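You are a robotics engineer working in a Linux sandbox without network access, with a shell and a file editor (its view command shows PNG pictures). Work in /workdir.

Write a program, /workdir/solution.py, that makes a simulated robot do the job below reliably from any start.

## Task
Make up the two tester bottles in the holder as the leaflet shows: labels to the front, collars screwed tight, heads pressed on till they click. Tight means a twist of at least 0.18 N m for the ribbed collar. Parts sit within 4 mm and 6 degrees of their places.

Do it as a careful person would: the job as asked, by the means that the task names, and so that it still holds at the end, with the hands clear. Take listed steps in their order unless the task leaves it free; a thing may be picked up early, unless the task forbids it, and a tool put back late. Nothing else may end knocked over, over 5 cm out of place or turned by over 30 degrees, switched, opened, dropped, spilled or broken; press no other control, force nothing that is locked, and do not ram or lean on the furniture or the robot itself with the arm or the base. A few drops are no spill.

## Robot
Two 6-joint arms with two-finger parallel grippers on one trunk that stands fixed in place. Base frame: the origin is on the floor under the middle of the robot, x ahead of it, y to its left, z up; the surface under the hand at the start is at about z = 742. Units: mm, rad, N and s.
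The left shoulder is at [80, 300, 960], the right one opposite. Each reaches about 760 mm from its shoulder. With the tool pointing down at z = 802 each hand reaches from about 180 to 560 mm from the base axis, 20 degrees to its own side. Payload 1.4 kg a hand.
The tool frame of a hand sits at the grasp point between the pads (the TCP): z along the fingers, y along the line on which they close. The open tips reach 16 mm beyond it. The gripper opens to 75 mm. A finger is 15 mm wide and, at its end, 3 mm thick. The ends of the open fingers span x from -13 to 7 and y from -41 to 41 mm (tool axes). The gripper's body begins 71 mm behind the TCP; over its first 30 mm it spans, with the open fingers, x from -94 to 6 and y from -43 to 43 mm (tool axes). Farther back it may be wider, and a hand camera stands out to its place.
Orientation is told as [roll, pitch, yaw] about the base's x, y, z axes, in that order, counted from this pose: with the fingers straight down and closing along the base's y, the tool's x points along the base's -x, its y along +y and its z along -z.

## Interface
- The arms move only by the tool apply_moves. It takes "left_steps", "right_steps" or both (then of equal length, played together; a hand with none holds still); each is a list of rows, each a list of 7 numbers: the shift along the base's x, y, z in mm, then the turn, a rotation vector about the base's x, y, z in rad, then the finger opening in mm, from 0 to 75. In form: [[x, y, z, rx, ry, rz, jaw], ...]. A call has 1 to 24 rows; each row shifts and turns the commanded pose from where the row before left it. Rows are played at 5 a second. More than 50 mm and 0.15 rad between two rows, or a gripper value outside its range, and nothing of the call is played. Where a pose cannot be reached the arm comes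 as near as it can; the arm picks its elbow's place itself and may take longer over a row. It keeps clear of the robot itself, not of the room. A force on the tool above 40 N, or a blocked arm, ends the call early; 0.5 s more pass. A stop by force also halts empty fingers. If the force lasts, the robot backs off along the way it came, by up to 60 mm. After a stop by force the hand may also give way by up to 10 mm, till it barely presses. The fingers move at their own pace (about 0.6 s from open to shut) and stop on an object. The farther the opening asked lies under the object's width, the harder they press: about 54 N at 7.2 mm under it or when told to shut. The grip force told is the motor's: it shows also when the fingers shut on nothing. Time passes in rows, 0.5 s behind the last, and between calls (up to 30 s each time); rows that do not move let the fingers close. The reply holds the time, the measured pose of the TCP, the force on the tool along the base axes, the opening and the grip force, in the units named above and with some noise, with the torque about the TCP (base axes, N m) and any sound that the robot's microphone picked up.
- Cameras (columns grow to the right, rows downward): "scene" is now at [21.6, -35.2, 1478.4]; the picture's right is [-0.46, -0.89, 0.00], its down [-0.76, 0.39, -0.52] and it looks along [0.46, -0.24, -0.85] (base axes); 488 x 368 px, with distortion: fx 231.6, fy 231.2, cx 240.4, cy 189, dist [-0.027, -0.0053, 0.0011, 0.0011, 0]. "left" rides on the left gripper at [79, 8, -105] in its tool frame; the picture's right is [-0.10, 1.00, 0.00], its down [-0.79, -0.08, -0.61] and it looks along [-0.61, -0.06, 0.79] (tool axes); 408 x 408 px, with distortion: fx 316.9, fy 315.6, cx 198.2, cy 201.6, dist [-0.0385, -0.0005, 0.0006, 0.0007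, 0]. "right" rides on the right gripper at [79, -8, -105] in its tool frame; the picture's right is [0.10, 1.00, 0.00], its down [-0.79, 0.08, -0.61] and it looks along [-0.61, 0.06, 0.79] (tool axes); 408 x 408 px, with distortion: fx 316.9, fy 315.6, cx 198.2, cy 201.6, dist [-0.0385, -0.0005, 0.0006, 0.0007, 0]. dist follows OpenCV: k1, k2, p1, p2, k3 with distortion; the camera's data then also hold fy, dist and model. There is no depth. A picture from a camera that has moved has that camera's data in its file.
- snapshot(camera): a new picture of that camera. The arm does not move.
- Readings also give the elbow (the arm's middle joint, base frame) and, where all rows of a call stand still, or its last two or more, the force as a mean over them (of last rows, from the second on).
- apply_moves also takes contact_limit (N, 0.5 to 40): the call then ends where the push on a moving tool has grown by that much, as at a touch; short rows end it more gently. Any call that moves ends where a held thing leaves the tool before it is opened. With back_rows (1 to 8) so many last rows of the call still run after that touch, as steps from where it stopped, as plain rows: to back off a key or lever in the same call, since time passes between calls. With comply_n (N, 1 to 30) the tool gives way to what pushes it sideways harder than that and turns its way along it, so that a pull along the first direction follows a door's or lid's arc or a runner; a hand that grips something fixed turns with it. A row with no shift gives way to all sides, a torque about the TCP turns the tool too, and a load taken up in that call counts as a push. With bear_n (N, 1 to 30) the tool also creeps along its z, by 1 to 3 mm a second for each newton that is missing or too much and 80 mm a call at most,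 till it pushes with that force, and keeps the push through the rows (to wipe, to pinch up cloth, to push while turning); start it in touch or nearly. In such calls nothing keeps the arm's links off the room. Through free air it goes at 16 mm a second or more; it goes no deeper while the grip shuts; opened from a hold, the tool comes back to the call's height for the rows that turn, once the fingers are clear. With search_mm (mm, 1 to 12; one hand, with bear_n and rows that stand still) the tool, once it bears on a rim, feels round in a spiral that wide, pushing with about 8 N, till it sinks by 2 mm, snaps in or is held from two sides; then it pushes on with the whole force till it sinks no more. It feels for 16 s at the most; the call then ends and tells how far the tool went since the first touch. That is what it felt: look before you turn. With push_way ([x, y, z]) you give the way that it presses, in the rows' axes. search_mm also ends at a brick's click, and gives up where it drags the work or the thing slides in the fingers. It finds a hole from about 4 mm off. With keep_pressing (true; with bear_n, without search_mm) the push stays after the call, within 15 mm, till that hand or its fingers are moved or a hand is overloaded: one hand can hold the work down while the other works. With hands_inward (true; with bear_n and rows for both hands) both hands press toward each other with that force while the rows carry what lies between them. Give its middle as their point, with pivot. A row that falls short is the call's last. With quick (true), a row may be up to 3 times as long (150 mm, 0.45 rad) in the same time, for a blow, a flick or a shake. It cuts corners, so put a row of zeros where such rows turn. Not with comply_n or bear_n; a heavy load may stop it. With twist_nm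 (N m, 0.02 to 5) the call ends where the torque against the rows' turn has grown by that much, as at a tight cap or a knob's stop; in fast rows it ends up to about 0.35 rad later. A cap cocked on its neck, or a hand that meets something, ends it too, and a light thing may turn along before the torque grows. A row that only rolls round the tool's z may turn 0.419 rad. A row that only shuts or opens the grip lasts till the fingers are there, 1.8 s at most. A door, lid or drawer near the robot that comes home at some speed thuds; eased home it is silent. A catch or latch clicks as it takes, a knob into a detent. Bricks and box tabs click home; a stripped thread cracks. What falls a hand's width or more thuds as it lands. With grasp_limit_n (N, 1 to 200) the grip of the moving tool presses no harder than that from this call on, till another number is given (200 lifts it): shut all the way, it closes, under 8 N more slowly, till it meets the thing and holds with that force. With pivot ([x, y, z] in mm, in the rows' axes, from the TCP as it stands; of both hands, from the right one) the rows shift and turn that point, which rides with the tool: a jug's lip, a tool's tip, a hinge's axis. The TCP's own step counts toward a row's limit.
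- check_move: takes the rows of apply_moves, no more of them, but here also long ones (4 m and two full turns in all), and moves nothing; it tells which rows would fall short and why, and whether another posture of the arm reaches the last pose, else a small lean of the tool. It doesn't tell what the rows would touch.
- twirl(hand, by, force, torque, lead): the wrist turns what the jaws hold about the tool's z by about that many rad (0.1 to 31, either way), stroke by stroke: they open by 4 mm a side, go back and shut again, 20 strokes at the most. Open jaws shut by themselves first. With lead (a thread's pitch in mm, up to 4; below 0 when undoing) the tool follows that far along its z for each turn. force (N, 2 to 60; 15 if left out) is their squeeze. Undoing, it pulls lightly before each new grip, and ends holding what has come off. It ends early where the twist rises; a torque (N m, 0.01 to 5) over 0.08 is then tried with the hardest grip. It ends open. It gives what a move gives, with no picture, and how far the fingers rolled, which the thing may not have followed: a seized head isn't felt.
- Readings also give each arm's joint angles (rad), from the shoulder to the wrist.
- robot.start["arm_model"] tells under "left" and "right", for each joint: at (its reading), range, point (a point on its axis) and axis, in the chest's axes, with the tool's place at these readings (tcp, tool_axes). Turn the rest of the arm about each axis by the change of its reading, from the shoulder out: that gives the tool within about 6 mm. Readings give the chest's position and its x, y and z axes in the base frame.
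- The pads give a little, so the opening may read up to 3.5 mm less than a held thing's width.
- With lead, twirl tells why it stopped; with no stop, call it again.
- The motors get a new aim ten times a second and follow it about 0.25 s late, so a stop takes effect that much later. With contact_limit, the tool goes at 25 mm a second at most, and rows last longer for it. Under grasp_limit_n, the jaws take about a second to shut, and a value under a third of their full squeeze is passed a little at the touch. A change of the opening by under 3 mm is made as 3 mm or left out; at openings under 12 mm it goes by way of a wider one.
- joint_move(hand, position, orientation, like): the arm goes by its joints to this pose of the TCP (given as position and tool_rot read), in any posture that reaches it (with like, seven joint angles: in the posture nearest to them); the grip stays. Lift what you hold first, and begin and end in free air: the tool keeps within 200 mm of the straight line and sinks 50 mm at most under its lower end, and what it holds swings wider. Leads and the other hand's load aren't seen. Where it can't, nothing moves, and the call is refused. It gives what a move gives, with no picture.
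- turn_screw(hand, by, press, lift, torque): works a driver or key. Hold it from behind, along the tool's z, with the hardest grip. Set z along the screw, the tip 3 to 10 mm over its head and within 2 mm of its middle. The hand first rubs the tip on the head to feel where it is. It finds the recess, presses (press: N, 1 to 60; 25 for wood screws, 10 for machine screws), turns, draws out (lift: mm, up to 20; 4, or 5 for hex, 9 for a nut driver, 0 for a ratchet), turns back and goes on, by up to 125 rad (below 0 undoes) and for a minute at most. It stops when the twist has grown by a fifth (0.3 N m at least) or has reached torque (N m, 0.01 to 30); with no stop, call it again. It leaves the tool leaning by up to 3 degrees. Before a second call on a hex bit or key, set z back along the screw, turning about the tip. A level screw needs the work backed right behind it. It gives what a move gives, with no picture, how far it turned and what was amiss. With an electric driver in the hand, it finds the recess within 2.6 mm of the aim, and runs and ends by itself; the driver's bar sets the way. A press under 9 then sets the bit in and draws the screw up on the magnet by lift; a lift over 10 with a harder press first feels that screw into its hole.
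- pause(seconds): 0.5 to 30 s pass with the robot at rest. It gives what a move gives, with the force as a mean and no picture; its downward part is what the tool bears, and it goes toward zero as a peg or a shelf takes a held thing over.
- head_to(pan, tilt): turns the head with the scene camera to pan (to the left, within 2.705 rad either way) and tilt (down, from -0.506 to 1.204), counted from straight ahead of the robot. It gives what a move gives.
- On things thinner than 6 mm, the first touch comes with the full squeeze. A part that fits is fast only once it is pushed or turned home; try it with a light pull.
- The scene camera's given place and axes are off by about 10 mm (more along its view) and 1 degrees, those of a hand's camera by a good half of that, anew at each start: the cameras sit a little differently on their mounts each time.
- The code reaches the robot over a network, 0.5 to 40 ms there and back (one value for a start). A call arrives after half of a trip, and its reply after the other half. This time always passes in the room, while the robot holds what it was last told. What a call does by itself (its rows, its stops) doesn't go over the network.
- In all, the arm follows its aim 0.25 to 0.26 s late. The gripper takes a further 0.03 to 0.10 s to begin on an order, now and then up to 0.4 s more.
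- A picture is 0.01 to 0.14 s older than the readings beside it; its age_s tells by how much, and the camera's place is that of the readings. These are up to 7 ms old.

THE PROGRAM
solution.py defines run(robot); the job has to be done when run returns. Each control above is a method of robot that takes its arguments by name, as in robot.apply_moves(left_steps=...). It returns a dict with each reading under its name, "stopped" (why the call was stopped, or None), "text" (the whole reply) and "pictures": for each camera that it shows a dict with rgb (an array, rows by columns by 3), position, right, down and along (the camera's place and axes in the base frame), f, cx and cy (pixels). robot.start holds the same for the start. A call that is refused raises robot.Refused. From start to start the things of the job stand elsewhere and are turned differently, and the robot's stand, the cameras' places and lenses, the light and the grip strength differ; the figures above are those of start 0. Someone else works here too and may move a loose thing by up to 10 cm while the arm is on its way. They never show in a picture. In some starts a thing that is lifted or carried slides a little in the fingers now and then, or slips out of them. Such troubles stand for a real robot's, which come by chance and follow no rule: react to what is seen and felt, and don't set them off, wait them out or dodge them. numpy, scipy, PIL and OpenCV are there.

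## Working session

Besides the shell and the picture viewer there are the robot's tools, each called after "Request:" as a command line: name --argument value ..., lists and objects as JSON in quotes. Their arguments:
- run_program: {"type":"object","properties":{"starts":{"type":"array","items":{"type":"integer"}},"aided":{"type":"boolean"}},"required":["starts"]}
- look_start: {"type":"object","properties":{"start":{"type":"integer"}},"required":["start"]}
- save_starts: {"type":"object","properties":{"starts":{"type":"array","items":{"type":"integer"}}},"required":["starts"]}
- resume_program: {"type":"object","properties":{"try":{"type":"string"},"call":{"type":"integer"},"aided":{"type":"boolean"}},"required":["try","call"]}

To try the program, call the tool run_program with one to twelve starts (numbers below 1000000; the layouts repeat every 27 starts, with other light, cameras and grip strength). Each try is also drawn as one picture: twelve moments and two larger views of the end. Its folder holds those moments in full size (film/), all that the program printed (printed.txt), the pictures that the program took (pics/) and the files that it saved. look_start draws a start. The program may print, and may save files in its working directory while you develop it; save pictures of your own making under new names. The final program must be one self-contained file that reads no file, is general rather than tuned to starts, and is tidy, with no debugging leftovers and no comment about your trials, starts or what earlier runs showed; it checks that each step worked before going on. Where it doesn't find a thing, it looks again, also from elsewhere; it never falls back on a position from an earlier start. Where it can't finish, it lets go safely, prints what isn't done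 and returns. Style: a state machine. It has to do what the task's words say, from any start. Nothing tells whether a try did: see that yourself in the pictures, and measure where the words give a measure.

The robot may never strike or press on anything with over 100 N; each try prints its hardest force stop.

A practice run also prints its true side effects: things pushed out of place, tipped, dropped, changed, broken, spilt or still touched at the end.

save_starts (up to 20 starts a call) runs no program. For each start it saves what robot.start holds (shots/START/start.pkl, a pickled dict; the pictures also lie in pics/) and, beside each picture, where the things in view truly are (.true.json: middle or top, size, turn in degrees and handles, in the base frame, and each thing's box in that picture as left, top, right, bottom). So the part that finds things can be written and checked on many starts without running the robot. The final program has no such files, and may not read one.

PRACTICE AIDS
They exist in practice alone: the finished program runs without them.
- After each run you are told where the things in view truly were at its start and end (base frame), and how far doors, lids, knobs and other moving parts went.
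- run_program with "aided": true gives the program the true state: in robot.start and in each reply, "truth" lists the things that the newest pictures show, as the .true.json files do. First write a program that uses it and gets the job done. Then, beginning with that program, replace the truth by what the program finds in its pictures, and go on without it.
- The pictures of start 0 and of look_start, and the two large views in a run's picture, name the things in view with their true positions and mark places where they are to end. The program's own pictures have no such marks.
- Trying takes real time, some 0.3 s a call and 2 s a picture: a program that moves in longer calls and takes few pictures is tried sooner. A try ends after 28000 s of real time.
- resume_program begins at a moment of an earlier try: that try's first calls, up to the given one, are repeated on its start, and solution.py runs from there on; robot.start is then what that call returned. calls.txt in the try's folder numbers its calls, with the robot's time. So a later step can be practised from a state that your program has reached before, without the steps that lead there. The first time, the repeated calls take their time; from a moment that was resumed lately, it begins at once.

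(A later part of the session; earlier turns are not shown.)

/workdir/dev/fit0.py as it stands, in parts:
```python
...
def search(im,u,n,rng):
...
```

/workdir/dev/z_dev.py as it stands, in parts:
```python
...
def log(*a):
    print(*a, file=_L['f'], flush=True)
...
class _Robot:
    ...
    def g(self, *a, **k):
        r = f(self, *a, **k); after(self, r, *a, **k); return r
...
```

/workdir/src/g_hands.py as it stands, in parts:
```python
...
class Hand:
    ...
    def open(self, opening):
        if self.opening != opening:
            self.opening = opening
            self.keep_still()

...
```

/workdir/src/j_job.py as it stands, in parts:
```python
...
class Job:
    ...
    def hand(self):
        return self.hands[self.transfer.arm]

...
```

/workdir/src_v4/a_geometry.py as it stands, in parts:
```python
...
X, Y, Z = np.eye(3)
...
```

```bash
cd /workdir && cat src/g_hands.py
```

```text
# --------------------------------------------------------------------------------------- moving

class Hand:
    """Moves one arm and its fingers. Poses are the tool's true ones, as far as the world knows them."""
    ROWS = 24
    PARKED = 50 * DEG
    GIVE_PER_NM = 1 / np.array([80, 80, 80, 10, 10, 10]) + Arm.SAG_PER_NM

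    def __init__(self, robot, planner, arm):
        self.robot, self.planner, self.world, self.arm = robot, planner, planner.world, arm
        self.aim, self.opening, self.reply = arm.read_pose, WIDE_OPEN, robot.start

    @property
    def load(self):
        return next((thing for thing in self.world.things if thing.hand is self.arm), None)

    def play(self, aims, **options):
        """Leads the commanded pose through some aims, a row for each."""
        poses = np.array([self.aim, *aims])
        steps = step_between(poses[:-1], poses[1:])
        rows = np.column_stack([steps[:, 3:], steps[:, :3], [self.opening] * len(steps)]).tolist()
        for first in range(0, len(rows), self.ROWS):
            self.reply = self.robot.apply_moves(**{self.arm.name + "_steps": rows[first:first + self.ROWS]}, **options)
            for arm in self.world.arms.values():
                arm.take_readings(self.reply)
            if self.reply["stopped"] or "short" in self.reply["text"]:
                self.aim = self.arm.read_pose
                raise Trouble(f"the {self.arm.name} arm {self.reply['stopped'] or 'fell short'}")
        self.aim = poses[-1]

    def lag(self):
        """How far the tool stands from its aim: under 3 mm in free air, more where it touches something."""
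        return np.linalg.norm(origin(self.aim) - origin(self.arm.read_pose))

    def bearing(self):
        """The force with which the tool presses down."""
        return self.reply[self.arm.name + "_contact_force"][2]

    def follow(self, joints, stride, **options):
        """Moves along a close row of joint readings, by up to stride mm a row and gentler at both ends."""
        joints = np.vstack([joints_for(self.arm.side, self.aim), joints])
        if joint_room(joints).min() < min(0, joint_room(joints[0])):
            raise Trouble(f"the {self.arm.name} arm is at the end of its reach")
        poses = link_frames(self.arm.side, joints)[-1]
        pieces = step_between(poses[:-1], poses[1:])
        lengths = np.maximum(np.linalg.norm(pieces[:, 3:], axis=1), 330 * np.linalg.norm(pieces[:, :3], axis=1))
        covered = np.concatenate([[0], np.cumsum(lengths)])
        pace = np.ones(int(covered[-1] / stride) + 2)
        pace[[0, -1]] = 0.5
        marks = np.cumsum(pace) / pace.sum() * covered[-1]
        self.play(link_frames(self.arm.side, np.column_stack([np.interp(marks, covered, joint) for joint in joints.T]))[-1], **options)
        if self.lag() < 3:
            self.aim = stepped(self.aim, 0.3 * step_between(self.aim, self.arm.read_pose))

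    def move(self, tool, stride=12):
        """Moves straight to a pose."""
        start = self.arm.frames(joints_for(self.arm.side, self.aim))[-1]
        self.follow(self.arm.solve(stepped(start, np.linspace(0, 1, 30)[1:, None] * step_between(start, tool))), stride)

    def withdraw(self, tool=None):
        """Backs off, or moves straight to a pose, with the tool turned as much as the arm's reach needs."""
        turns = np.array(sorted(itertools.product(range(-15, 16, 5), repeat=3), key=np.linalg.norm)) * DEG
        ends = stepped(backed_off(self.arm.pose) if tool is None else tool, np.hstack([turns, 0 * turns]))
        self.move(ends[np.argmax(joint_room(self.arm.solve(ends)) > 0.02)])

    def settle(self, tool, within):
        """Moves to a pose and works off what the joints' friction leaves over; it stays higher if it bears on something."""
        for _ in range(4):
            self.move(tool, 8)
            if self.bearing() > 7:
                tool = shift(1.5 * Z) @ tool
            elif np.linalg.norm((origin(tool) - origin(self.arm.pose)) * [1, 1, 0.5]) < within:
                break

    def twist(self, tools, stride, torque):
        """Turns what is gripped along a row of poses; tells whether the twist rose to the torque."""
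        try:
            self.follow(self.arm.solve(tools[1:]), stride, twist_nm=torque)
        except Trouble:
            if "torque" not in (self.reply["stopped"] or ""):
                raise
            return True
        return False

    def press(self, tool, newtons):
        """Presses straight down through a pose, harder and harder up to a force; tells whether it clicked.
        The aim leads by what each soft joint gives, so that the tool does not swerve."""
        arm = self.arm
        for push in np.arange(1.0, 30, 1.5):
            sunk = np.clip(origin(tool)[2] - origin(arm.pose)[2], -10, 20)
            torques = push * np.concatenate([np.cross(Z, origin(arm.pose)), -Z]) @ arm.joint_twists() / 1000
            self.follow([arm.solve(shift(-sunk * Z) @ tool) + self.GIVE_PER_NM * torques], 10)
            if any(sound in str(self.reply.get("heard")) for sound in ("snap", "click")):
                return True
            if self.bearing() > newtons:
                break
        return False

    def margin(self):
        """The room to keep on a free way, given how well the hand's place among the things is known."""
        return 15 + 3 * np.linalg.norm(self.world.doubt(self.world.holder, self.arm, self.arm.pose)[3:])

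    def sweep(self, waypoints, stride=40):
        """Moves through free air by the joints, after which the tool stands at its aim."""
        self.follow(np.vstack([np.linspace(a, b, 40)[1:] for a, b in zip(waypoints, waypoints[1:])]), stride)
        lag = self.lag()
        if lag > 3:
            self.aim = self.arm.read_pose
        return lag

    def travel(self, tool):
        """Goes to a pose on a free way."""
        for _ in range(2):
            if self.sweep(self.planner.route(self.arm, self.arm.solve(tool), self.margin()), 28 if self.load else 40) < 6:
                return
        raise Trouble(f"the {self.arm.name} arm is held up")

    def rest_pose(self, azimuth):
        return self.arm.foot @ turn(Z, azimuth) @ shift((270, 0, 80)) @ leaning(0, 15 * DEG)

    def swing(self, outward=PARKED):
        """Draws the hand up and in, then swings it round: safe before anything is known of the bench."""
        side = self.arm.side
        poses = np.array([self.rest_pose(-side * self.arm.joints[0]), self.rest_pose(side * outward)])
        self.sweep([self.arm.joints, *joints_for(side, poses)])

    def park(self):
        home = self.rest_pose(self.arm.side * self.PARKED)
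        if np.linalg.norm(origin(home) - origin(self.arm.pose)) > 60:
            self.travel(home)

    def keep_still(self):
        self.play([self.aim] * 2)

    def open(self, opening):
        if self.opening != opening:
            self.opening = opening
            self.keep_still()

    def shut(self, force):
        self.opening = 0.0
        self.play([self.aim] * 3, grasp_limit_n=force)
```

```bash
cd /workdir && python3 - <<'E'
import re
out=[]
for l in open('runs/033_start25/log.txt'):
    if l.startswith('Y0'): out.append(l.strip())
    m=re.match(r'@@ (\S+) (\S+) Y(\S+) b(\S+) t(\S+) c\[(.*?)\] h(\S+) hand(\S+) \[(.*?)\] g(\S+)/(\S+) M\[(.*?)\]',l)
    if m and m[2]!='back': out.append(f"{m[1]}{m[2][:2]} Y{m[3]} h{float(m[8]):.0f} z{eval(m[6])[2]:.0f}"+('\n' if m[2]=='open' else ''))
print(' | '.join(out))
E
```

```text
Y0 119.0 | Y0 218.0 | Y0 317.0 | Y0 56.0 | Y0 155.0 | Y0 255.0 | Y0 354.0 | Y0 38.0 | Csh Y7 h-155 z911 | Ctw Y33 h179 z911 | Cce Y33 h177 z911 | Cop Y10 h177 z911
 | Tsh Y10 h-140 z911 | Ttw Y29 h-161 z911 | Top Y29 h-166 z911
 | Csh Y29 h-121 z911 | Ctw Y33 h-124 z911 | Cce Y33 h-124 z911 | Cop Y32 h-124 z911
 | Tsh Y32 h-130 z911 | Ttw Y37 h-134 z911 | Top Y37 h-139 z911
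 | Ash Y37 h-131 z911 | Atw Y39 h-132 z911 | Aop Y39 h-132 z911
 | Tsh Y39 h-144 z911 | Ttw Y39 h-144 z911 | Top Y39 h-149 z911
 | Csh Y39 h-132 z911 | Ctw Y42 h-133 z911 | Cce Y42 h-134 z911 | Cop Y42 h-134 z911
 | Tsh Y42 h-141 z911 | Ttw Y43 h-142 z911 | Top Y42 h-147 z911
 | Wsh Y42 h-130 z911 | Wtw Y45 h-133 z911 | Wop Y44 h-134 z911
 | Wsh Y44 h-124 z911 | Wun Y29 h-104 z911 | Wtw Y38 h-127 z911 | Wop Y38 h-127 z911
 | Tsh Y38 h-144 z911 | Ttw Y38 h-145 z911 | Top Y39 h-150 z911
 | Wsh Y38 h-138 z911 | Wtw Y39 h-139 z911 | Wop Y39 h-139 z911
 | Ash Y39 h-134 z911 | Atw Y60 h-154 z911 | Aop Y60 h-154 z911
 | Wsh Y60 h-125 z911 | Wun Y60 h-108 z911 | Wtw Y65 h-119 z911 | Wop Y65 h-119 z911
 | Wsh Y65 h-150 z911 | Wun Y66 h-134 z911 | Wtw Y72 h-144 z910 | Wop Y73 h-144 z911
 | Tsh Y73 h-152 z911 | Tun Y71 h-135 z911 | Ttw Y83 h-150 z910 | Top Y83 h-155 z911
 | Csh Y83 h-120 z911 | Cun Y82 h-101 z911 | Ctw Y82 h-105 z911 | Cce Y82 h-105 z912 | Cop Y82 h-107 z911
 | Tsh Y82 h-132 z912 | Tun Y82 h-116 z913 | Ttw Y82 h-119 z912 | Top Y78 h-123 z911
 | Tsh Y78 h-120 z911 | Tun Y78 h-101 z911 | Ttw Y78 h-106 z911 | Top Y78 h-110 z911
 | Csh Y78 h-127 z911 | Cun Y77 h-110 z911 | Ctw Y92 h-129 z910 | Cce Y92 h-129 z911 | Cop Y92 h-130 z911
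 | Ash Y69 h-124 z912 | Aun Y69 h-109 z911 | Atw Y86 h-133 z911 | Aop Y87 h-133 z911
 | Wsh Y77 h-124 z911 | Wun Y76 h-108 z911 | Wtw Y92 h-127 z910 | Wop Y355 h-128 z911
 | Wsh Y355 h-134 z911 | Wtw Y29 h-170 z912 | Wop Y29 h-170 z911
 | Tsh Y25 h-128 z912 | Ttw Y30 h-132 z912 | Top Y13 h-137 z911
 | Csh Y13 h-120 z911 | Ctw Y36 h-144 z911 | Cce Y35 h-146 z911 | Cop Y36 h-146 z911
 | Wsh Y31 h-151 z912 | Wtw Y31 h-150 z912 | Wop Y32 h-151 z911
 | Ash Y26 h-132 z912 | Atw Y30 h-136 z912 | Aop Y24 h-136 z911
 | Wsh Y25 h-147 z911 | Wtw Y32 h-157 z911 | Wop Y33 h-158 z911
 | Wsh Y33 h-132 z911 | Wtw Y49 h-148 z911 | Wop Y48 h-148 z911
 | Wsh Y48 h-133 z911 | Wun Y35 h-115 z911 | Wtw Y38 h-122 z911 | Wop Y37 h-122 z911
 | Ash Y37 h-140 z911 | Atw Y42 h-143 z911 | Aop Y359 h-143 z911
 | Ash Y359 h-142 z911 | Atw Y29 h-176 z911 | Aop Y29 h-176 z911
 | Ash Y29 h-142 z911 | Atw Y31 h-144 z911 | Aop Y31 h-144 z911
 | Tsh Y31 h-124 z911 | Ttw Y37 h-129 z911 | Top Y37 h-133 z911
 | Wsh Y37 h-149 z911 | Wtw Y38 h-150 z911 | Wop Y37 h-150 z911
 | Ash Y38 h-128 z911 | Atw Y54 h-145 z911 | Aop Y54 h-145 z911
 | Ash Y53 h-144 z911 | Aun Y40 h-126 z911 | Atw Y58 h-148 z911 | Aop Y58 h-149 z911
 | Wsh Y58 h-150 z910 | Wun Y58 h-135 z911 | Wtw Y63 h-145 z911 | Wop Y63 h-145 z911
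 | Tsh Y63 h-142 z911 | Tun Y63 h-124 z912 | Ttw Y63 h-127 z912 | Top Y63 h-132 z911
 | Ash Y63 h-132 z911 | Aun Y62 h-113 z911 | Atw Y62 h-117 z912 | Aop Y14 h-118 z911
 | Ash Y14 h-144 z911 | Atw Y30 h-161 z911 | Aop Y10 h-161 z911
 | Csh Y10 h-123 z911 | Ctw Y30 h-144 z911 | Cce Y30 h-145 z911 | Cop Y30 h-145 z911
 | Wsh Y30 h-129 z911 | Wtw Y36 h-133 z911 | Wop Y8 h-134 z911
 | Ash Y8 h-132 z911 | Atw Y29 h-155 z911 | Aop Y22 h-155 z911
 | Tsh Y22 h-146 z911 | Ttw Y30 h-155 z911 | Top Y30 h-159 z911
 | Wsh Y30 h-132 z911 | Wtw Y36 h-138 z911 | Wop Y36 h-139 z911
 | Csh Y32 h-141 z912 | Ctw Y33 h-141 z911 | Cce Y33 h-142 z911 | Cop Y33 h-142 z911
 | Tsh Y33 h-133 z911 | Ttw Y36 h-136 z911 | Top Y36 h-139 z911
 | Csh Y36 h-140 z911 | Ctw Y41 h-142 z911 | Cce Y41 h-144 z911 | Cop Y41 h-144 z910
 | Csh Y39 h-135 z911 | Ctw Y47 h-142 z911 | Cce Y47 h-144 z911 | Cop Y47 h-143 z911
 | Wsh Y47 h-120 z910 | Wtw Y52 h-125 z911 | Wop Y52 h-126 z911
 | Tsh Y52 h-131 z911 | Ttw Y53 h-132 z911 | Top Y52 h-136 z911
 | Tsh Y52 h-134 z910 | Ttw Y53 h-143 z911 | Top Y53 h-147 z911
 | Csh Y53 h-119 z911 | Ctw Y55 h-121 z911 | Cce Y55 h-121 z912 | Cop Y55 h-121 z911
 | Ash Y55 h-144 z911 | Atw Y54 h-144 z911 | Aop Y54 h-144 z911
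 | Ash Y54 h-137 z911 | Atw Y54 h-144 z911 | Aop Y54 h-145 z911
 | Wsh Y54 h-134 z911 | Wtw Y59 h-139 z911 | Wop Y59 h-139 z911
 | Tsh Y59 h-138 z911 | Ttw Y59 h-138 z911 | Top Y59 h-143 z911
 | Wsh Y59 h-147 z911 | Wtw Y60 h-148 z911 | Wop Y33 h-149 z911
 | Tsh Y33 h-141 z911 | Ttw Y37 h-147 z911 | Top Y3 h-150 z911
 | Csh Y2 h-152 z911 | Ctw Y33 h178 z911 | Cce Y32 h177 z911 | Cop Y33 h177 z911
 | Csh Y25 h-128 z911 | Ctw Y35 h-136 z911 | Cce Y35 h-137 z911 | Cop Y34 h-137 z911
 | Ash Y21 h-149 z911 | Atw Y30 h-159 z911 | Aop Y30 h-159 z911
 | Ash Y30 h-131 z911 | Atw Y35 h-136 z911 | Aop Y20 h-136 z911
```

```bash
cd /workdir && cat dev/ys4.py; cat >> dev/ys5.py <<'E'
print('by displacement (open)')
for f in sorted({r['f'] for r in rows}):
    o=[r for r in rows if r['f']==f and r['ph']=='open']
    for kk in ('C','AWT'):
        q=[r for r in o if r['k'][0] in kk]
        d=np.array([r['prev']['c']-r['c'] for r in q]); e=np.array([r['Y']-r['prev']['Y']<-2 for r in q])
        db=np.array([r['b']-r['prev']['b'] for r in q])
        print(f,kk,len(q),'ev',e.sum(),'mean d',d.mean(0).round(1),'|d|',np.linalg.norm(d[:,:2],axis=1).mean().round(1),'db',db.mean().round(1),'hand',np.mean([r['hand'] for r in q]).round(),'p-c',np.mean([r['prev']['p']-r['prev']['c'] for r in q],0).round(1))
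E
python3 dev/ys5.py 033 | sed -n '/by displ/,$p'
```

```text
import re,collections,sys
L=[l.rstrip() for l in open(f'/workdir/runs/{sys.argv[1]}/log.txt') if l.startswith('@@')]
C=collections.defaultdict(list);prev=None
for i,l in enumerate(L):
    y=int(re.search(r' Y(\d+)',l)[1]); tag=' '.join(l.split()[1:3])
    if prev is not None: C[tag].append(y if 'twist' in tag else (y-prev+180)%360-180)
    prev=y
for k in sorted(C):
    if 'undo' not in k: print(k,*C[k])
by displacement (open)
033_start1 C 19 ev 0 mean d [0.2 0.2 0.3] |d| 1.2 db 0.1 hand 138.0 p-c [-5.5 -6.1 16. ]
033_start1 AWT 45 ev 0 mean d [0.8 1.5 0.3] |d| 1.8 db 0.1 hand 155.0 p-c [-5.1 -5.3 16.4]
033_start13 C 16 ev 0 mean d [-0.4 -0.1  0.1] |d| 1.3 db -0.1 hand 147.0 p-c [0.3 2.5 4.1]
033_start13 AWT 48 ev 0 mean d [0.4 1.2 0. ] |d| 1.4 db 0.1 hand 157.0 p-c [-0.2  2.4  4.4]
033_start15 C 10 ev 0 mean d [0.4 0.1 0.4] |d| 0.9 db 0.1 hand -142.0 p-c [-1.5  1.9 13.9]
033_start15 AWT 54 ev 4 mean d [-0.4  1.   0.6] |d| 1.4 db 0.1 hand -138.0 p-c [-1.7  2.6 13.8]
033_start18 C 14 ev 0 mean d [-0.8 -0.6  1. ] |d| 2.2 db 0.1 hand 50.0 p-c [ 0.3 -1.   6.7]
033_start18 AWT 50 ev 2 mean d [0.4 1.4 0.8] |d| 1.7 db 0.1 hand 15.0 p-c [-1.8 -0.4  6.3]
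033_start20 C 15 ev 0 mean d [-0.2  0.1  0.7] |d| 1.2 db 0.1 hand -140.0 p-c [ 0.1 -3.7  4.4]
033_start20 AWT 49 ev 2 mean d [-0.9  1.5  0.6] |d| 1.9 db 0.0 hand -141.0 p-c [-0.4 -3.6  4.4]
033_start22 C 12 ev 1 mean d [ 0.5 -0.1  0.2] |d| 1.1 db 0.4 hand -156.0 p-c [-3.1 -2.2  5.9]
033_start22 AWT 52 ev 0 mean d [-0.4  1.8  0.1] |d| 1.9 db -0.0 hand -146.0 p-c [-3.  -2.1  6.3]
033_start25 C 13 ev 1 mean d [0.2 0.3 0.2] |d| 1.3 db 0.4 hand -86.0 p-c [-2.9 -2.3  8.7]
033_start25 AWT 51 ev 12 mean d [-0.6  1.8  0.1] |d| 2.3 db 0.5 hand -142.0 p-c [-3.3 -1.5  8.9]
033_start26 C 14 ev 0 mean d [-0.5 -0.4  0.1] |d| 1.2 db 0.1 hand 146.0 p-c [-8.6 -7.9 22.8]
033_start26 AWT 50 ev 0 mean d [0.5 1.3 0.2] |d| 1.6 db 0.1 hand 143.0 p-c [-7.6 -6.6 22.7]
```

```bash
cd /workdir && cat dev/ys3.py; cat dev/z_dev.py | head -80; grep -h -A12 'TIGHTEN' runs/032_start52/log.txt | head -24 | cut -c1-220
```

```text
import re,sys,glob,collections,numpy as np
C=collections.Counter();ev=[]
for d in sorted(glob.glob('/workdir/runs/02[5-9]_start*')+glob.glob('/workdir/runs/03*_start*')):
    try: lines=open(d+'/log.txt').read().split('\n')
    except: continue
    st=None;last=None;prev=None;seated=False
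    for l in lines:
        m=re.match(r'== (\w+) step(\d+)',l)
        if m: st=m[1];last=None;seated=False;continue
        m=re.search(r' Y(\d+)$',l)
        if st!='TIGHTEN' or not m: continue
        y=int(m[1]);dy=0 if last is None else (y-last+120)%360-120;last=y
        kind='twist' if 'twist_nm' in l else 'shut' if 'grasp_limit' in l else 'open' if 'd[0. 0. 0.]' in l else 'back'
        if kind=='twist':
            row=re.search(r'row (\d+)',l); row=int(row[1]) if row else 99
            tw=('S' if '0.45' in l.split('->')[0] else 'Pshort' if row<=7 else 'Plong'); seated|=row<99; twl=l; tdy=dy
        if seated and kind!='twist':
            C[(kind,tw,'back' if dy<-2 else 'fwd' if dy>2 else 'ok')]+=1
            if dy<-2 and kind!='shut': print(d[-12:],kind,tw,dy,'twist dy',tdy,re.search(r'F\[.*?g\S+',twl)[0],'row',row)
for k in sorted(C): print(k,C[k])

# ---- development harness
import pickle, os, time, io, traceback, sys
np.set_printoptions(suppress=True, linewidth=220, precision=1)
_G = globals()
_L = dict(calls=0, pics=0, job=None, f=None, truth={}, clock=0)
def log(*a):
    print(*a, file=_L['f'], flush=True)
def _short(t):
    w = _L['job'].world
    n = ''.join(x[:2] for x in t.name.split())
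    for g in (w.pumps, w.collars, w.heads):
        if t in g: n += str(g.index(t))
    return n
def _statics():
    d = {k: v for k, v in _G.items() if isinstance(v, (Shape, Hold, type)) and not k.startswith('_')}
    d.update({f'State.{s.name}': s for s in State})
    return d
def _dump(job, path):
    ids = {id(v): k for k, v in _statics().items()}; ids[id(job.robot)] = 'robot'
    class P(pickle.Pickler):
        def persistent_id(self, o):
            return 'none' if isinstance(o, Picture) else ids.get(id(o))
    with open(path, 'wb') as f: P(f).dump(job)
def _load(path, robot):
    d = _statics(); d['robot'] = robot; d['none'] = None
    class U(pickle.Unpickler):
        def persistent_load(self, k): return d[k]
    job = U(open(path, 'rb')).load(); w = job.world
    if not hasattr(w, 'floor_heights'): w.floor_heights = {w.holder: PLATE_TOP, w.bottle_board: BOARD_TOP, w.pump_board: BOARD_TOP}
    if not hasattr(job, 'fallback'): job.fallback = State.CHOOSE
    if job.transfer and not hasattr(job.transfer, 'hold'): job.transfer.hold = job.step.hold
    return job
class _Robot:
    def __init__(s, r): s._r = r; s.start = r.start; s.Refused = r.Refused
    def __getattr__(s, n):
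        def call(**kw):
            _L['calls'] += 1
            r = getattr(s._r, n)(**kw)
            if n == 'snapshot':
                _L['pics'] += 1; _L['truth'] = r.get('truth') or []
                job = _L['job']; d = dict(r['pictures'][kw['camera']]); d['rgb'] = cv2.imencode('.png', np.asarray(d['rgb']))[1]
                pickle.dump((kw['camera'], d, _L['truth']), open(f"st/p{_L['pics']:03d}.pkl", 'wb')); _dump(job, f"st/p{_L['pics']:03d}.job")
            elif n == 'apply_moves':
                h = 'left' if 'left_steps' in kw else 'right'; R = np.array(kw[h + '_steps'])
                o = {k: v for k, v in kw.items() if not k.endswith('steps')}
                extra = {k: v for k, v in r.items() if not k.startswith(('left_', 'right_', 'left joints', 'right joints', 'chest', 'head', 'text', 'pictures', 'clock', 'truth', 'stop'))}
                log(f"   c{_L['calls']} t{r['clock']:.0f} {h[0]} n{len(R)} d{R[:, :3].sum(0)} r{R[:, 3:6].sum(0) / DEG} j{R[-1, 6]:.0f} {o or ''} -> {np.array(r[h + '_position'])} F{np.array(r[h + '_contact_force'])} M{r[h + '_moment']} g{r[h + '_finger_gap']}/{r[h + '_finger_force']} {(r['stopped'] or '')[:70]} {extra or ''}{_yaw(r)}")
            elif n != 'head_to':
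                log(f"   c{_L['calls']} {n} {kw}", {k: v for k, v in r.items() if not k.startswith(('chest', 'head', 'text', 'pictures', 'truth')) and not any(x in k for x in ('elbow', 'joint', 'rot'))})
            return r
        return call
_NM = {'holder': 'bottle holder', 'green ring': 'green neck ring', 'pink ring': 'pink neck ring', 'collar': 'ribbed collar', 'head': 'pump head'}
def _true(t):
    c = carry(t.pose, t.shape.middle)
    T = [x for x in _L['truth'] if x['name'] == _NM.get(t.name, t.name)]
    return min(T, key=lambda x: np.linalg.norm(c - x['centre'])) if T else None
def _yaw(r):
    job = _L['job']
    if job.state is not State.TIGHTEN or not r.get('truth'): return ''
    _L['truth'] = r['truth']; a, b = _true(job.step.part), _true(job.step.base)
    return f" Y{(b['yaw'] - a['yaw']) % 360:.0f}" if a and b else ''
def _rel(job):
    st = job.step
    if not st or not st.part.known: return ''
    p = st.part; o = ''
    r = to_twist(inverse(st.goal) @ p.pose)
    if np.linalg.norm(r[3:5]) < 30: o += f" seat{r[3:]} ax{z_axis(inverse(st.goal) @ p.pose)[:2] / DEG}" + ('' if p.shape.round else f" yaw{r[2] / DEG:.1f}") + f" btilt{tilt(st.base.pose) / DEG:.1f}"
    if p.hand: o += f" inhand{carry(p.local, st.hold.height * Z)} a{z_axis(p.local)[:2] / DEG}"
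    for t in (p, st.base):
        x = _true(t)
        if x: o += f" T{carry(t.pose, t.shape.middle) - x['centre']}" + (f"/{x.get('tilt')}" if x.get('tilt') else '')
    return o
def _wrap(cls, name, after):
    f = getattr(cls, name)
    def g(self, *a, **k):
        r = f(self, *a, **k); after(self, r, *a, **k); return r
    setattr(cls, name, g)
def _after_obs(w, m, pic, subjects, seek=True, **k):
    if seek and _L['f'] and sys._getframe(2).f_code.co_name not in ('try_out', 'heading_holds'): log(f"  p{_L['pics']} {pic.camera[0]} " + ' '.join(f"{_short(k)}{v.due}:{v.share * 100:.0f}" for k, v in m.items() if v.due) + _rel(_L['job']))
== TIGHTEN step6 collar call375 cpu78
   c376 t442 r n20 d[-267.9 -576.4   82. ] r[  3.6  30.4 -90. ] j48  -> [ 229.2 -507.5 1041.9] F[-1.   2.7 -1.9] M[-0.03, -0.02, -0.04] g47.6/0.0   Y18
   c377 t444 l n2 d[0. 0. 0.] r[0. 0. 0.] j48  -> [429.2 185.5 958.4] F[-0.4  0.5 -0.4] M[0.01, 0.0, -0.01] g47.6/0.0   Y18
   c378 t448 l n14 d[  63.2 -117.4    2.5] r[ 12.6 -10.4  72.6] j48  -> [492.5  69.1 960.4] F[-2.2  3.7 -1. ] M[-0.06, 0.04, -0.04] g47.6/0.1   Y18
  p170 l bobo19:100 grbo38:82 pibo2:100 grri101:90 piri19:100 pu060:87 co0117:94 seat[0.2 0.2 6.6] ax[-0.2 -0.1] btilt0.2 T[12.3 -1.5 -3.2] T[11.9 -2.  -3.8]
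   c380 t450 l n5 d[ 19.8  10.4 -39.3] r[0.2 0.  0.1] j48  -> [511.9  79.8 922.1] F[-5.4  4.3 -1.2] M[0.0, -0.08, 0.01] g47.6/0.1   Y18
  p171 l bobo32:97 grbo179:95 pibo17:71 grri104:85 pu059:96 co0124:83 seat[0.2 0.2 6.5] ax[-0.3 -0.1] btilt0.2 T[12.4 -1.6 -3.4] T[12.  -2.  -3.8]
   c382 t452 l n3 d[0. 0. 0.] r[0. 0. 0.] j0 {'grasp_limit_n': 45} -> [512.2  79.4 921.6] F[ 1.3 -1.3  1.9] M[-0.06, 0.04, -0.05] g30.4/41.7   Y19
   c383 t457 l n23 d[ 6.   9.5 -5.2] r[   0.3    1.8 -110. ] j0 {'twist_nm': 0.45} -> [517.1  88.7 917.6] F[-4.8  1.1  0.2] M[-0.01, 0.05, 0.05] g30.4/40.7   Y127
   c384 t458 l n2 d[0. 0. 0.] r[0. 0. 0.] j48  -> [516.8  88.4 918. ] F[-0.1 -0.1 -1. ] M[0.0, 0.0, -0.04] g48.4/0.0   Y127
   c385 t462 l n16 d[-5.  -8.8  3.9] r[ -0.2  -1.6 109.9] j48  -> [513.5  80.4 920.3] F[-4.8  5.9 -1.6] M[0.06, -0.07, -0.01] g48.4/0.0   Y127
   c386 t464 l n3 d[0. 0. 0.] r[0. 0. 0.] j0 {'grasp_limit_n': 45} -> [513.2  80.4 919.8] F[0.1 1.9 0.5] M[-0.01, 0.03, -0.01] g30.4/40.4   Y127
   c387 t469 l n23 d[ 4.9  7.3 -4.9] r[   0.3    1.5 -110.1] j0 {'twist_nm': 0.45} -> [518.9  87.5 915.7] F[-7.4 -0.1  0. ] M[-0.01, -0.05, 0.1] g30.4/40.7   Y236
--
== TIGHTEN step7 collar call475 cpu88
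   c476 t608 l n16 d[-207.1  425.4   84.3] r[-1.6 30.2 90.4] j75  -> [ 216.2  504.5 1044.7] F[-0.8 -2.2 -2.2] M[0.06, -0.08, -0.02] g74.9/0.0   Y350
      lag [ 1.9 -0.  -0.6] [ 6.8  6.7 -3.7  0.3  3.1  5.7]
   c477 t611 r n12 d[ 19.6 -17.5  -2.1] r[10.9 -0.3 61.2] j48  -> [520.2 -41.2 959.5] F[-8.8 -1.7 -2.2] M[-0.06, -0.05, -0.03] g48.4/0.0   Y350
  p198 r ho10:100 bobo101:85 grbo1:5 pibo44:85 piri98:80 pu012:100 pu160:83 co025:77 co1110:93 seat[0.2 0.3 6.2] ax[-0.  -0.2] btilt0.1 T[11.3 -2.1 -3.4] T[10.8 -2.2 -3.6]
   c479 t613 r n5 d[ -0.4  22.3 -38.1] r[ 0.2 -0.1  0. ] j48  -> [519.5 -18.9 922.9] F[5.1 0.9 1.6] M[-0.08, 0.07, -0.04] g48.4/0.1   Y350
  p199 r ho24:87 bobo77:87 pibo88:83 grri4:20 piri100:79 pu156:89 co1131:75 seat[0.3 0.4 6.1] ax[ 0.  -0.2] btilt0.1 T[11.5 -2.3 -3.3] T[11.  -2.4 -3.4]
   c481 t616 r n3 d[0. 0. 0.] r[0. 0. 0.] j0 {'grasp_limit_n': 45} -> [519.5 -18.2 922.1] F[3.9 0.7 3.3] M[-0.12, 0.0, 0.01] g30.8/40.5   Y350
   c482 t621 r n23 d[-6.6  9.2 -1.8] r[   0.9    1.  -110.1] j0 {'twist_nm': 0.45} -> [514.  -11.  921.7] F[-5.2 -5.5  0.5] M[-0.08, 0.01, 0.07] g30.8/41.0   Y99
      lag [-1.   1.1 -2. ] [ -1.3  -0.5   3.4   0.4 -13.4  11.1]
```

```bash
cd /workdir && cat > dev/ys6.py <<'E'
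import re,sys,glob,collections,numpy as np
C=collections.Counter()
for d in sorted(glob.glob('/workdir/runs/02[5-9]_start*')+glob.glob('/workdir/runs/03[0-24-9]_start*')+glob.glob('/workdir/runs/04*_start*')):
    try: lines=open(d+'/log.txt').read().split('\n')
    except: continue
    st=None;last=None;seated=False;out=[]
    for l in lines:
        m=re.match(r'== (\w+) step(\d+)',l)
        if m:
            if out: print(d[14:],step,arm,' '.join(out)[:110])
            st=m[1];step=m[2];last=None;seated=False;out=[];continue
        m=re.search(r' Y(\d+)$',l)
        if st!='TIGHTEN' or not m: continue
        y=int(m[1]);dy=0 if last is None else (y-last+120)%360-120;last=y
        kind='twist' if 'twist_nm' in l else 'shut' if 'grasp_limit' in l else 'open' if 'd[0. 0. 0.]' in l else 'back'
        if kind=='twist':
            arm=l.split()[2]
            if not seated and 'row ' in l: seated=True; y0=y
            if seated: out.append(f"{(y-y0+180)%360-180}")
        if seated and kind!='twist':
            C[(arm,kind,'back' if dy<-2 else 'fwd' if dy>2 else 'ok')]+=1
            if dy<-2: out.append(f'[{kind[0]}{dy}]')
for k in sorted(C): print(k,C[k])
E
python3 dev/ys6.py
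```

```text
025_start10 6 l 0 [s-3] -1 -1
025_start10 7 l 0 0 [s-32]
025_start10 7 l 0 0 0
025_start11 6 l 0 [s-6] -4 [o-6] -7 [s-5] -3 -1 1
025_start11 7 r 0 0 0
025_start12 6 l 0 [o-26] -4 [s-4] -6 -2 -1
025_start12 7 r 0 1 2
025_start15 6 l 0 [o-16] [s-22] -8 [o-14] -5 -5 -5 -4 -5 -4
025_start15 7 r 0 [o-6] [s-25] -8 -6 -4
025_start16 6 l 0 [o-18] -9 -3 -3 -3
025_start16 7 r 0 [s-6] -5 -4
025_start17 6 l 0 [s-6] -6 -5
025_start17 7 r 0 2 2
025_start18 6 l 0 [s-7] -5 [o-4] -5 [s-11] -1 [o-22] -7 -5 -4
025_start18 7 r 0 0 -1 [s-12] -6 [o-16] -9 [s-6] -9 -7 -5 -5 -3 -2
025_start18 7 r 0 0 0
025_start23 6 l 0 1 2
025_start23 7 r 0 [o-21] -9 [s-14] -9 -7 -5
025_start5 6 r 0 1 1 7 16 17 17
025_start5 7 r 0 1 1
025_start7 6 r 0 1 1
025_start7 7 r 0 24 23 24
025_start8 6 l 0 0 1
025_start8 7 r 0 1 1
025_start9 6 l 0 [o-7] -6 [s-11] -7 -6 -5
025_start9 7 r 0 1 2
027_start11 6 l 0 3 5
027_start11 7 r 0 [s-4] 0 2
027_start13 6 l 0 1 1
027_start13 7 r 0 [o-12] -2 [o-13] -3 [s-5] -3 [s-9] -2 [o-16] -1 1 21 20 21
027_start2 6 l 0 3 4 6
027_start21 6 l 0 1 3
027_start21 7 r 0 [o-48] -25 -25 -23
027_start24 6 l 0 1 1 2 2 3 3 3 4 23 28 29 29
027_start24 7 r 0 6 7 7
027_start25 6 l 0 5 7 8
027_start25 7 r 0 0 3 4 3
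027_start3 6 l 0 1 2
027_start3 7 r 0 [s-8] -2 [o-8] -1 0 1 0 1 2
029_start0 6 r 0 1 [s-10] -6
029_start0 7 r 0 5 [o-3] 4 7
029_start1 6 l 0 [s-7] -4 [s-9] -4 -3 -2
029_start1 7 r 0 [s-15] -6 [o-13] -6 -3 -1
029_start11 6 l 0 26 26 27
029_start11 7 r 0 5 6 7
029_start19 6 l 0 2 3 4
029_start19 7 r 0 0 2
029_start2 6 l 0 1 3
029_start2 7 r 0 1
029_start20 6 l 0 [s-12] -4 [s-6] -4 -2 -1
029_start20 7 r 0 2 [s-9] -1 [o-14] 5 [s-9] -2 [o-20] -2 [s-4] -1 [s-3] 1 2 4
029_start22 6 l 0 [o-19] -2 [o-17] 0 [s-19] -2 [o-7] [s-7] -2 [o-23] -1 [s-10] -2 [o-7] 1 2 3
029_start22 7 r 0 2 4
029_start25 6 l 0 [s-8] -3 [o-22] -2 [s-8] -4 [s-5] -5 [s-7] -4 [s-8] -4 [o-17] [s-7] -2 [s-7] -3 [s-4] -4 -3 -2 3 4 5
029_start25 7 r 0 [s-7] -2 4 5 5 6 7 6 6 7 8 8
029_start26 6 l 0 12 18 [s-4] 13 13
029_start26 7 r 0 [s-7] -3 -3 [s-7] 14 [o-19] -3 [s-10] -3 [o-14] 3 [s-3] 1 [s-9] -3
029_start4 6 l 0 0 0
029_start4 7 r 0 [s-13] -4 [o-7] -1 0 2
029_start6 6 l 0 2 4
029_start6 7 r 0 2 7 [s-4] 4 [o-38] -1 2 4
029_start9 6 l 0 [o-30] -2 -1 5
029_start9 7 r 0 0 3
032_start27 6 r 0 1 6 6 7
032_start27 7 r 0 1 2
032_start29 6 l 0 5 6 8
032_start29 7 r 0 5 5 7
032_start30 6 l 0 1 1 3 3 3
032_start30 7 r 0 1 3
032_start38 6 l 0 1 0
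032_start38 7 r 0 4 6
032_start40 6 l 0 1 [s-15] 0 1 3
032_start40 7 r 0 3 5
032_start41 6 l 0 3 3
032_start41 7 r 0 [o-23] -3 0 1
032_start47 6 l 0 5 [o-35] 0 1 [o-20] -1 5 9 10
032_start47 7 r 0 1 3
032_start48 6 l 0 0 [s-23] -4 -3 -2
032_start48 7 l 0 0 1
032_start49 6 l 0 [o-9] -10 [o-25] -22 -22 -21 [o-10] -15 -15 -14 -14
032_start49 7 r 0 1 4
032_start51 6 l 0 0 0
032_start51 7 r 0 0 0 1 5 5 23 23 23
032_start52 6 l 0 0 2
032_start52 7 r 0 [o-36] -4 -2 4 5 19 26 26 [s-9] 16
032_start53 6 l 0 0 3
032_start53 7 r 0 3 5
('l', 'back', 'ok') 202
('l', 'open', 'back') 21
('l', 'open', 'ok') 236
('l', 'shut', 'back') 28
('l', 'shut', 'fwd') 1
('l', 'shut', 'ok') 230
('r', 'back', 'ok') 215
('r', 'open', 'back') 18
('r', 'open', 'ok') 248
('r', 'shut', 'back') 24
('r', 'shut', 'ok') 237
```

```bash
cd /workdir && grep -l -i crack runs/03*/log.txt; python3 - <<'E'
import re,glob,numpy as np
for f in sorted(glob.glob('runs/033_start*/log.txt')):
    H=[];Y=[];y0=None;T=[];prev=None
    for l in open(f):
        if l.startswith('Y0'): y0=float(l.split()[1])
        m=re.match(r'@@ (\S+) (\S+) Y(\S+) b(\S+) t(\S+) c\[(.*?)\] h(\S+) hand(\S+) \[(.*?)\] g(\S+)/(\S+) M\[(.*?)\]',l)
        if m:
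            y=(float(m[3])-y0+180)%360-180
            if m[7]!='None': H.append(float(m[7]))
            if m[2]=='twist': Y.append(int(y))
            if m[2]=='undo': T.append(f"{prev:.0f}>{y:.0f}:{eval(m[12])[2]}")
            prev=y
    print(f[5:16],'holder',H[0],min(H),max(H),H[-1]); print('  Y',*Y); print('  undo',*T[:16])
E
```

```text
033_start1/ holder -102.0 -102.0 -102.0 -102.0
  Y 10 -2 -2 3 4 6 1 1 4 7 4 4 9 -4 -1 6 -4 0 3 5 6 18 5 5 7 -4 -2 7 -4 0 5 7 -3 6 1 4 5 7 1 4 4 5 6 -3 -2 6 7 7 8 9 19 19 23 24 24 25 25 26 27 27 28 28 27 28
  undo 9>-7:-0.3 6>-10:-0.21 6>-10:-0.18 9>-8:-0.28 6>-10:-0.18 18>5:-0.51 7>-9:-0.21 7>-12:-0.15 7>-7:-0.29 6>0:-0.39 7>-1:-0.43 6>-11:-0.26 6>-6:-0.29
033_start13 holder -80.0 -80.0 -80.0 -80.0
  Y 3 4 8 0 3 2 5 6 -3 0 7 -3 3 2 2 5 6 -2 3 4 4 7 4 4 6 -2 -1 8 4 4 10 1 2 2 4 3 7 -3 -1 4 4 4 7 1 1 4 5 5 5 5 8 10 10 10 13 13 13 15 15 15 17 17 17 20
  undo 8>-9:-0.27 6>-10:-0.18 7>-9:-0.19 6>-10:-0.19 7>3:-0.5 6>-10:-0.16 8>-9:-0.23 10>-4:-0.33 7>-10:-0.2 6>-1:-0.26
033_start15 holder -96.0 -96.0 -96.0 -96.0
  Y 5 6 6 8 3 3 6 27 15 7 5 5 7 5 6 -1 3 3 5 6 0 2 4 5 0 4 5 7 -3 -3 -1 -2 -2 0 -4 -2 1 1 4 5 5 5 7 -4 -2 2 3 3 2 3 2 6 6 6 7 7 7 8 23 22 23 22 23 23
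  undo 6>-10:-0.2 6>-8:-0.22 8>-2:-0.35 26>15:-0.8 15>6:-0.53 7>4:-0.51 7>-9:-0.24 6>-10:-0.17 6>-8:-0.21 6>-8:-0.24 7>-9:-0.26
033_start18 holder -93.0 -93.0 -91.0 -91.0
  Y -3 -5 -1 0 1 31 45 45 55 55 54 55 54 57 58 57 56 56 57 58 51 55 55 55 55 57 57 57 56 56 56 55 56 58 57 57 57 57 58 57 57 58 57 57 57 57 57 57 57 56 56 56 57 57 56 57 57 57 57 57 57 57 57 57
  undo 32>20:-0.42 46>45:-1.12 46>45:-0.51 55>54:-0.88 54>54:-0.4 54>54:-0.43 55>54:-0.72 54>50:-0.69 57>57:-0.66 57>57:-0.53 56>56:-0.51 56>57:-0.69 57>56:-0.9 57>57:-0.69 51>50:-0.74 52>51:-0.85
033_start20 holder -100.0 -100.0 -100.0 -100.0
  Y 4 15 2 3 5 4 6 -6 -4 3 4 5 5 6 6 -2 -1 0 3 5 5 9 5 5 7 -4 -2 1 3 4 5 6 6 -2 -2 1 2 5 6 2 2 2 5 0 2 2 2 -6 -2 -1 -1 4 9 0 4 -6 -5 -3 -3 -2 0 0 1 4
  undo 14>2:-0.56 6>-12:-0.19 6>-12:-0.23 9>3:-0.53 7>-10:-0.28 6>-9:-0.25 6>-8:-0.3 6>-2:-0.3
033_start22 holder -103.0 -103.0 -103.0 -103.0
  Y 1 -5 -4 -3 -2 -1 -4 -2 -1 1 2 2 5 5 5 7 4 4 4 5 5 7 -4 -2 2 1 2 3 2 4 8 -4 -2 1 3 3 3 3 5 7 -3 -2 0 0 1 8 8 10 10 10 10 10 9 10 10 11 11 12 14 15 23 23 23 23
  undo 7>-2:-0.39 7>-9:-0.29 7>-9:-0.22 8>-7:-0.34
033_start25 holder -89.0 -89.0 -89.0 -89.0
  Y -5 -9 -5 -1 1 1 4 5 7 0 0 1 22 27 34 45 44 44 40 54 48 54 -9 -8 -2 -7 -8 -6 11 0 4 -9 -7 -1 0 16 20 25 25 24 -8 -8 -2 -9 -8 -2 -5 -2 3 9 14 15 15 17 16 16 21 21 22 -1 -5 -3 -8 -3
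  undo 6>-9:-0.3 22>22:-0.86 27>28:-0.72 35>33:-0.52 45>44:-0.21 44>44:-0.78 40>40:-0.38 40>39:-0.59 31>31:-0.76 39>38:-0.6 10>-3:-0.58 15>2:-0.6 20>20:-0.94 25>25:-0.4 25>24:-0.59
033_start26 holder -104.0 -104.0 -104.0 -104.0
  Y 4 4 4 4 5 5 6 6 -6 3 4 4 4 4 4 5 5 6 1 1 1 2 3 3 7 -1 -1 2 2 2 2 18 18 17 33 32 29 29 29 23 22 22 22 21 21 22 22 22 38 38 39 38 38 38 39 38 38 39 39 39 39 39 39 39
  undo 6>-9:-0.35 6>-9:-0.26 8>-3:-0.49 19>18:-0.17 18>18:-0.72 18>8:-0.53 33>32:-0.62 32>21:-0.42 30>30:-0.64 29>29:-0.58 29>23:-0.8 23>22:-0.35 22>22:-0.21 22>22:-0.64 22>22:-0.95
```

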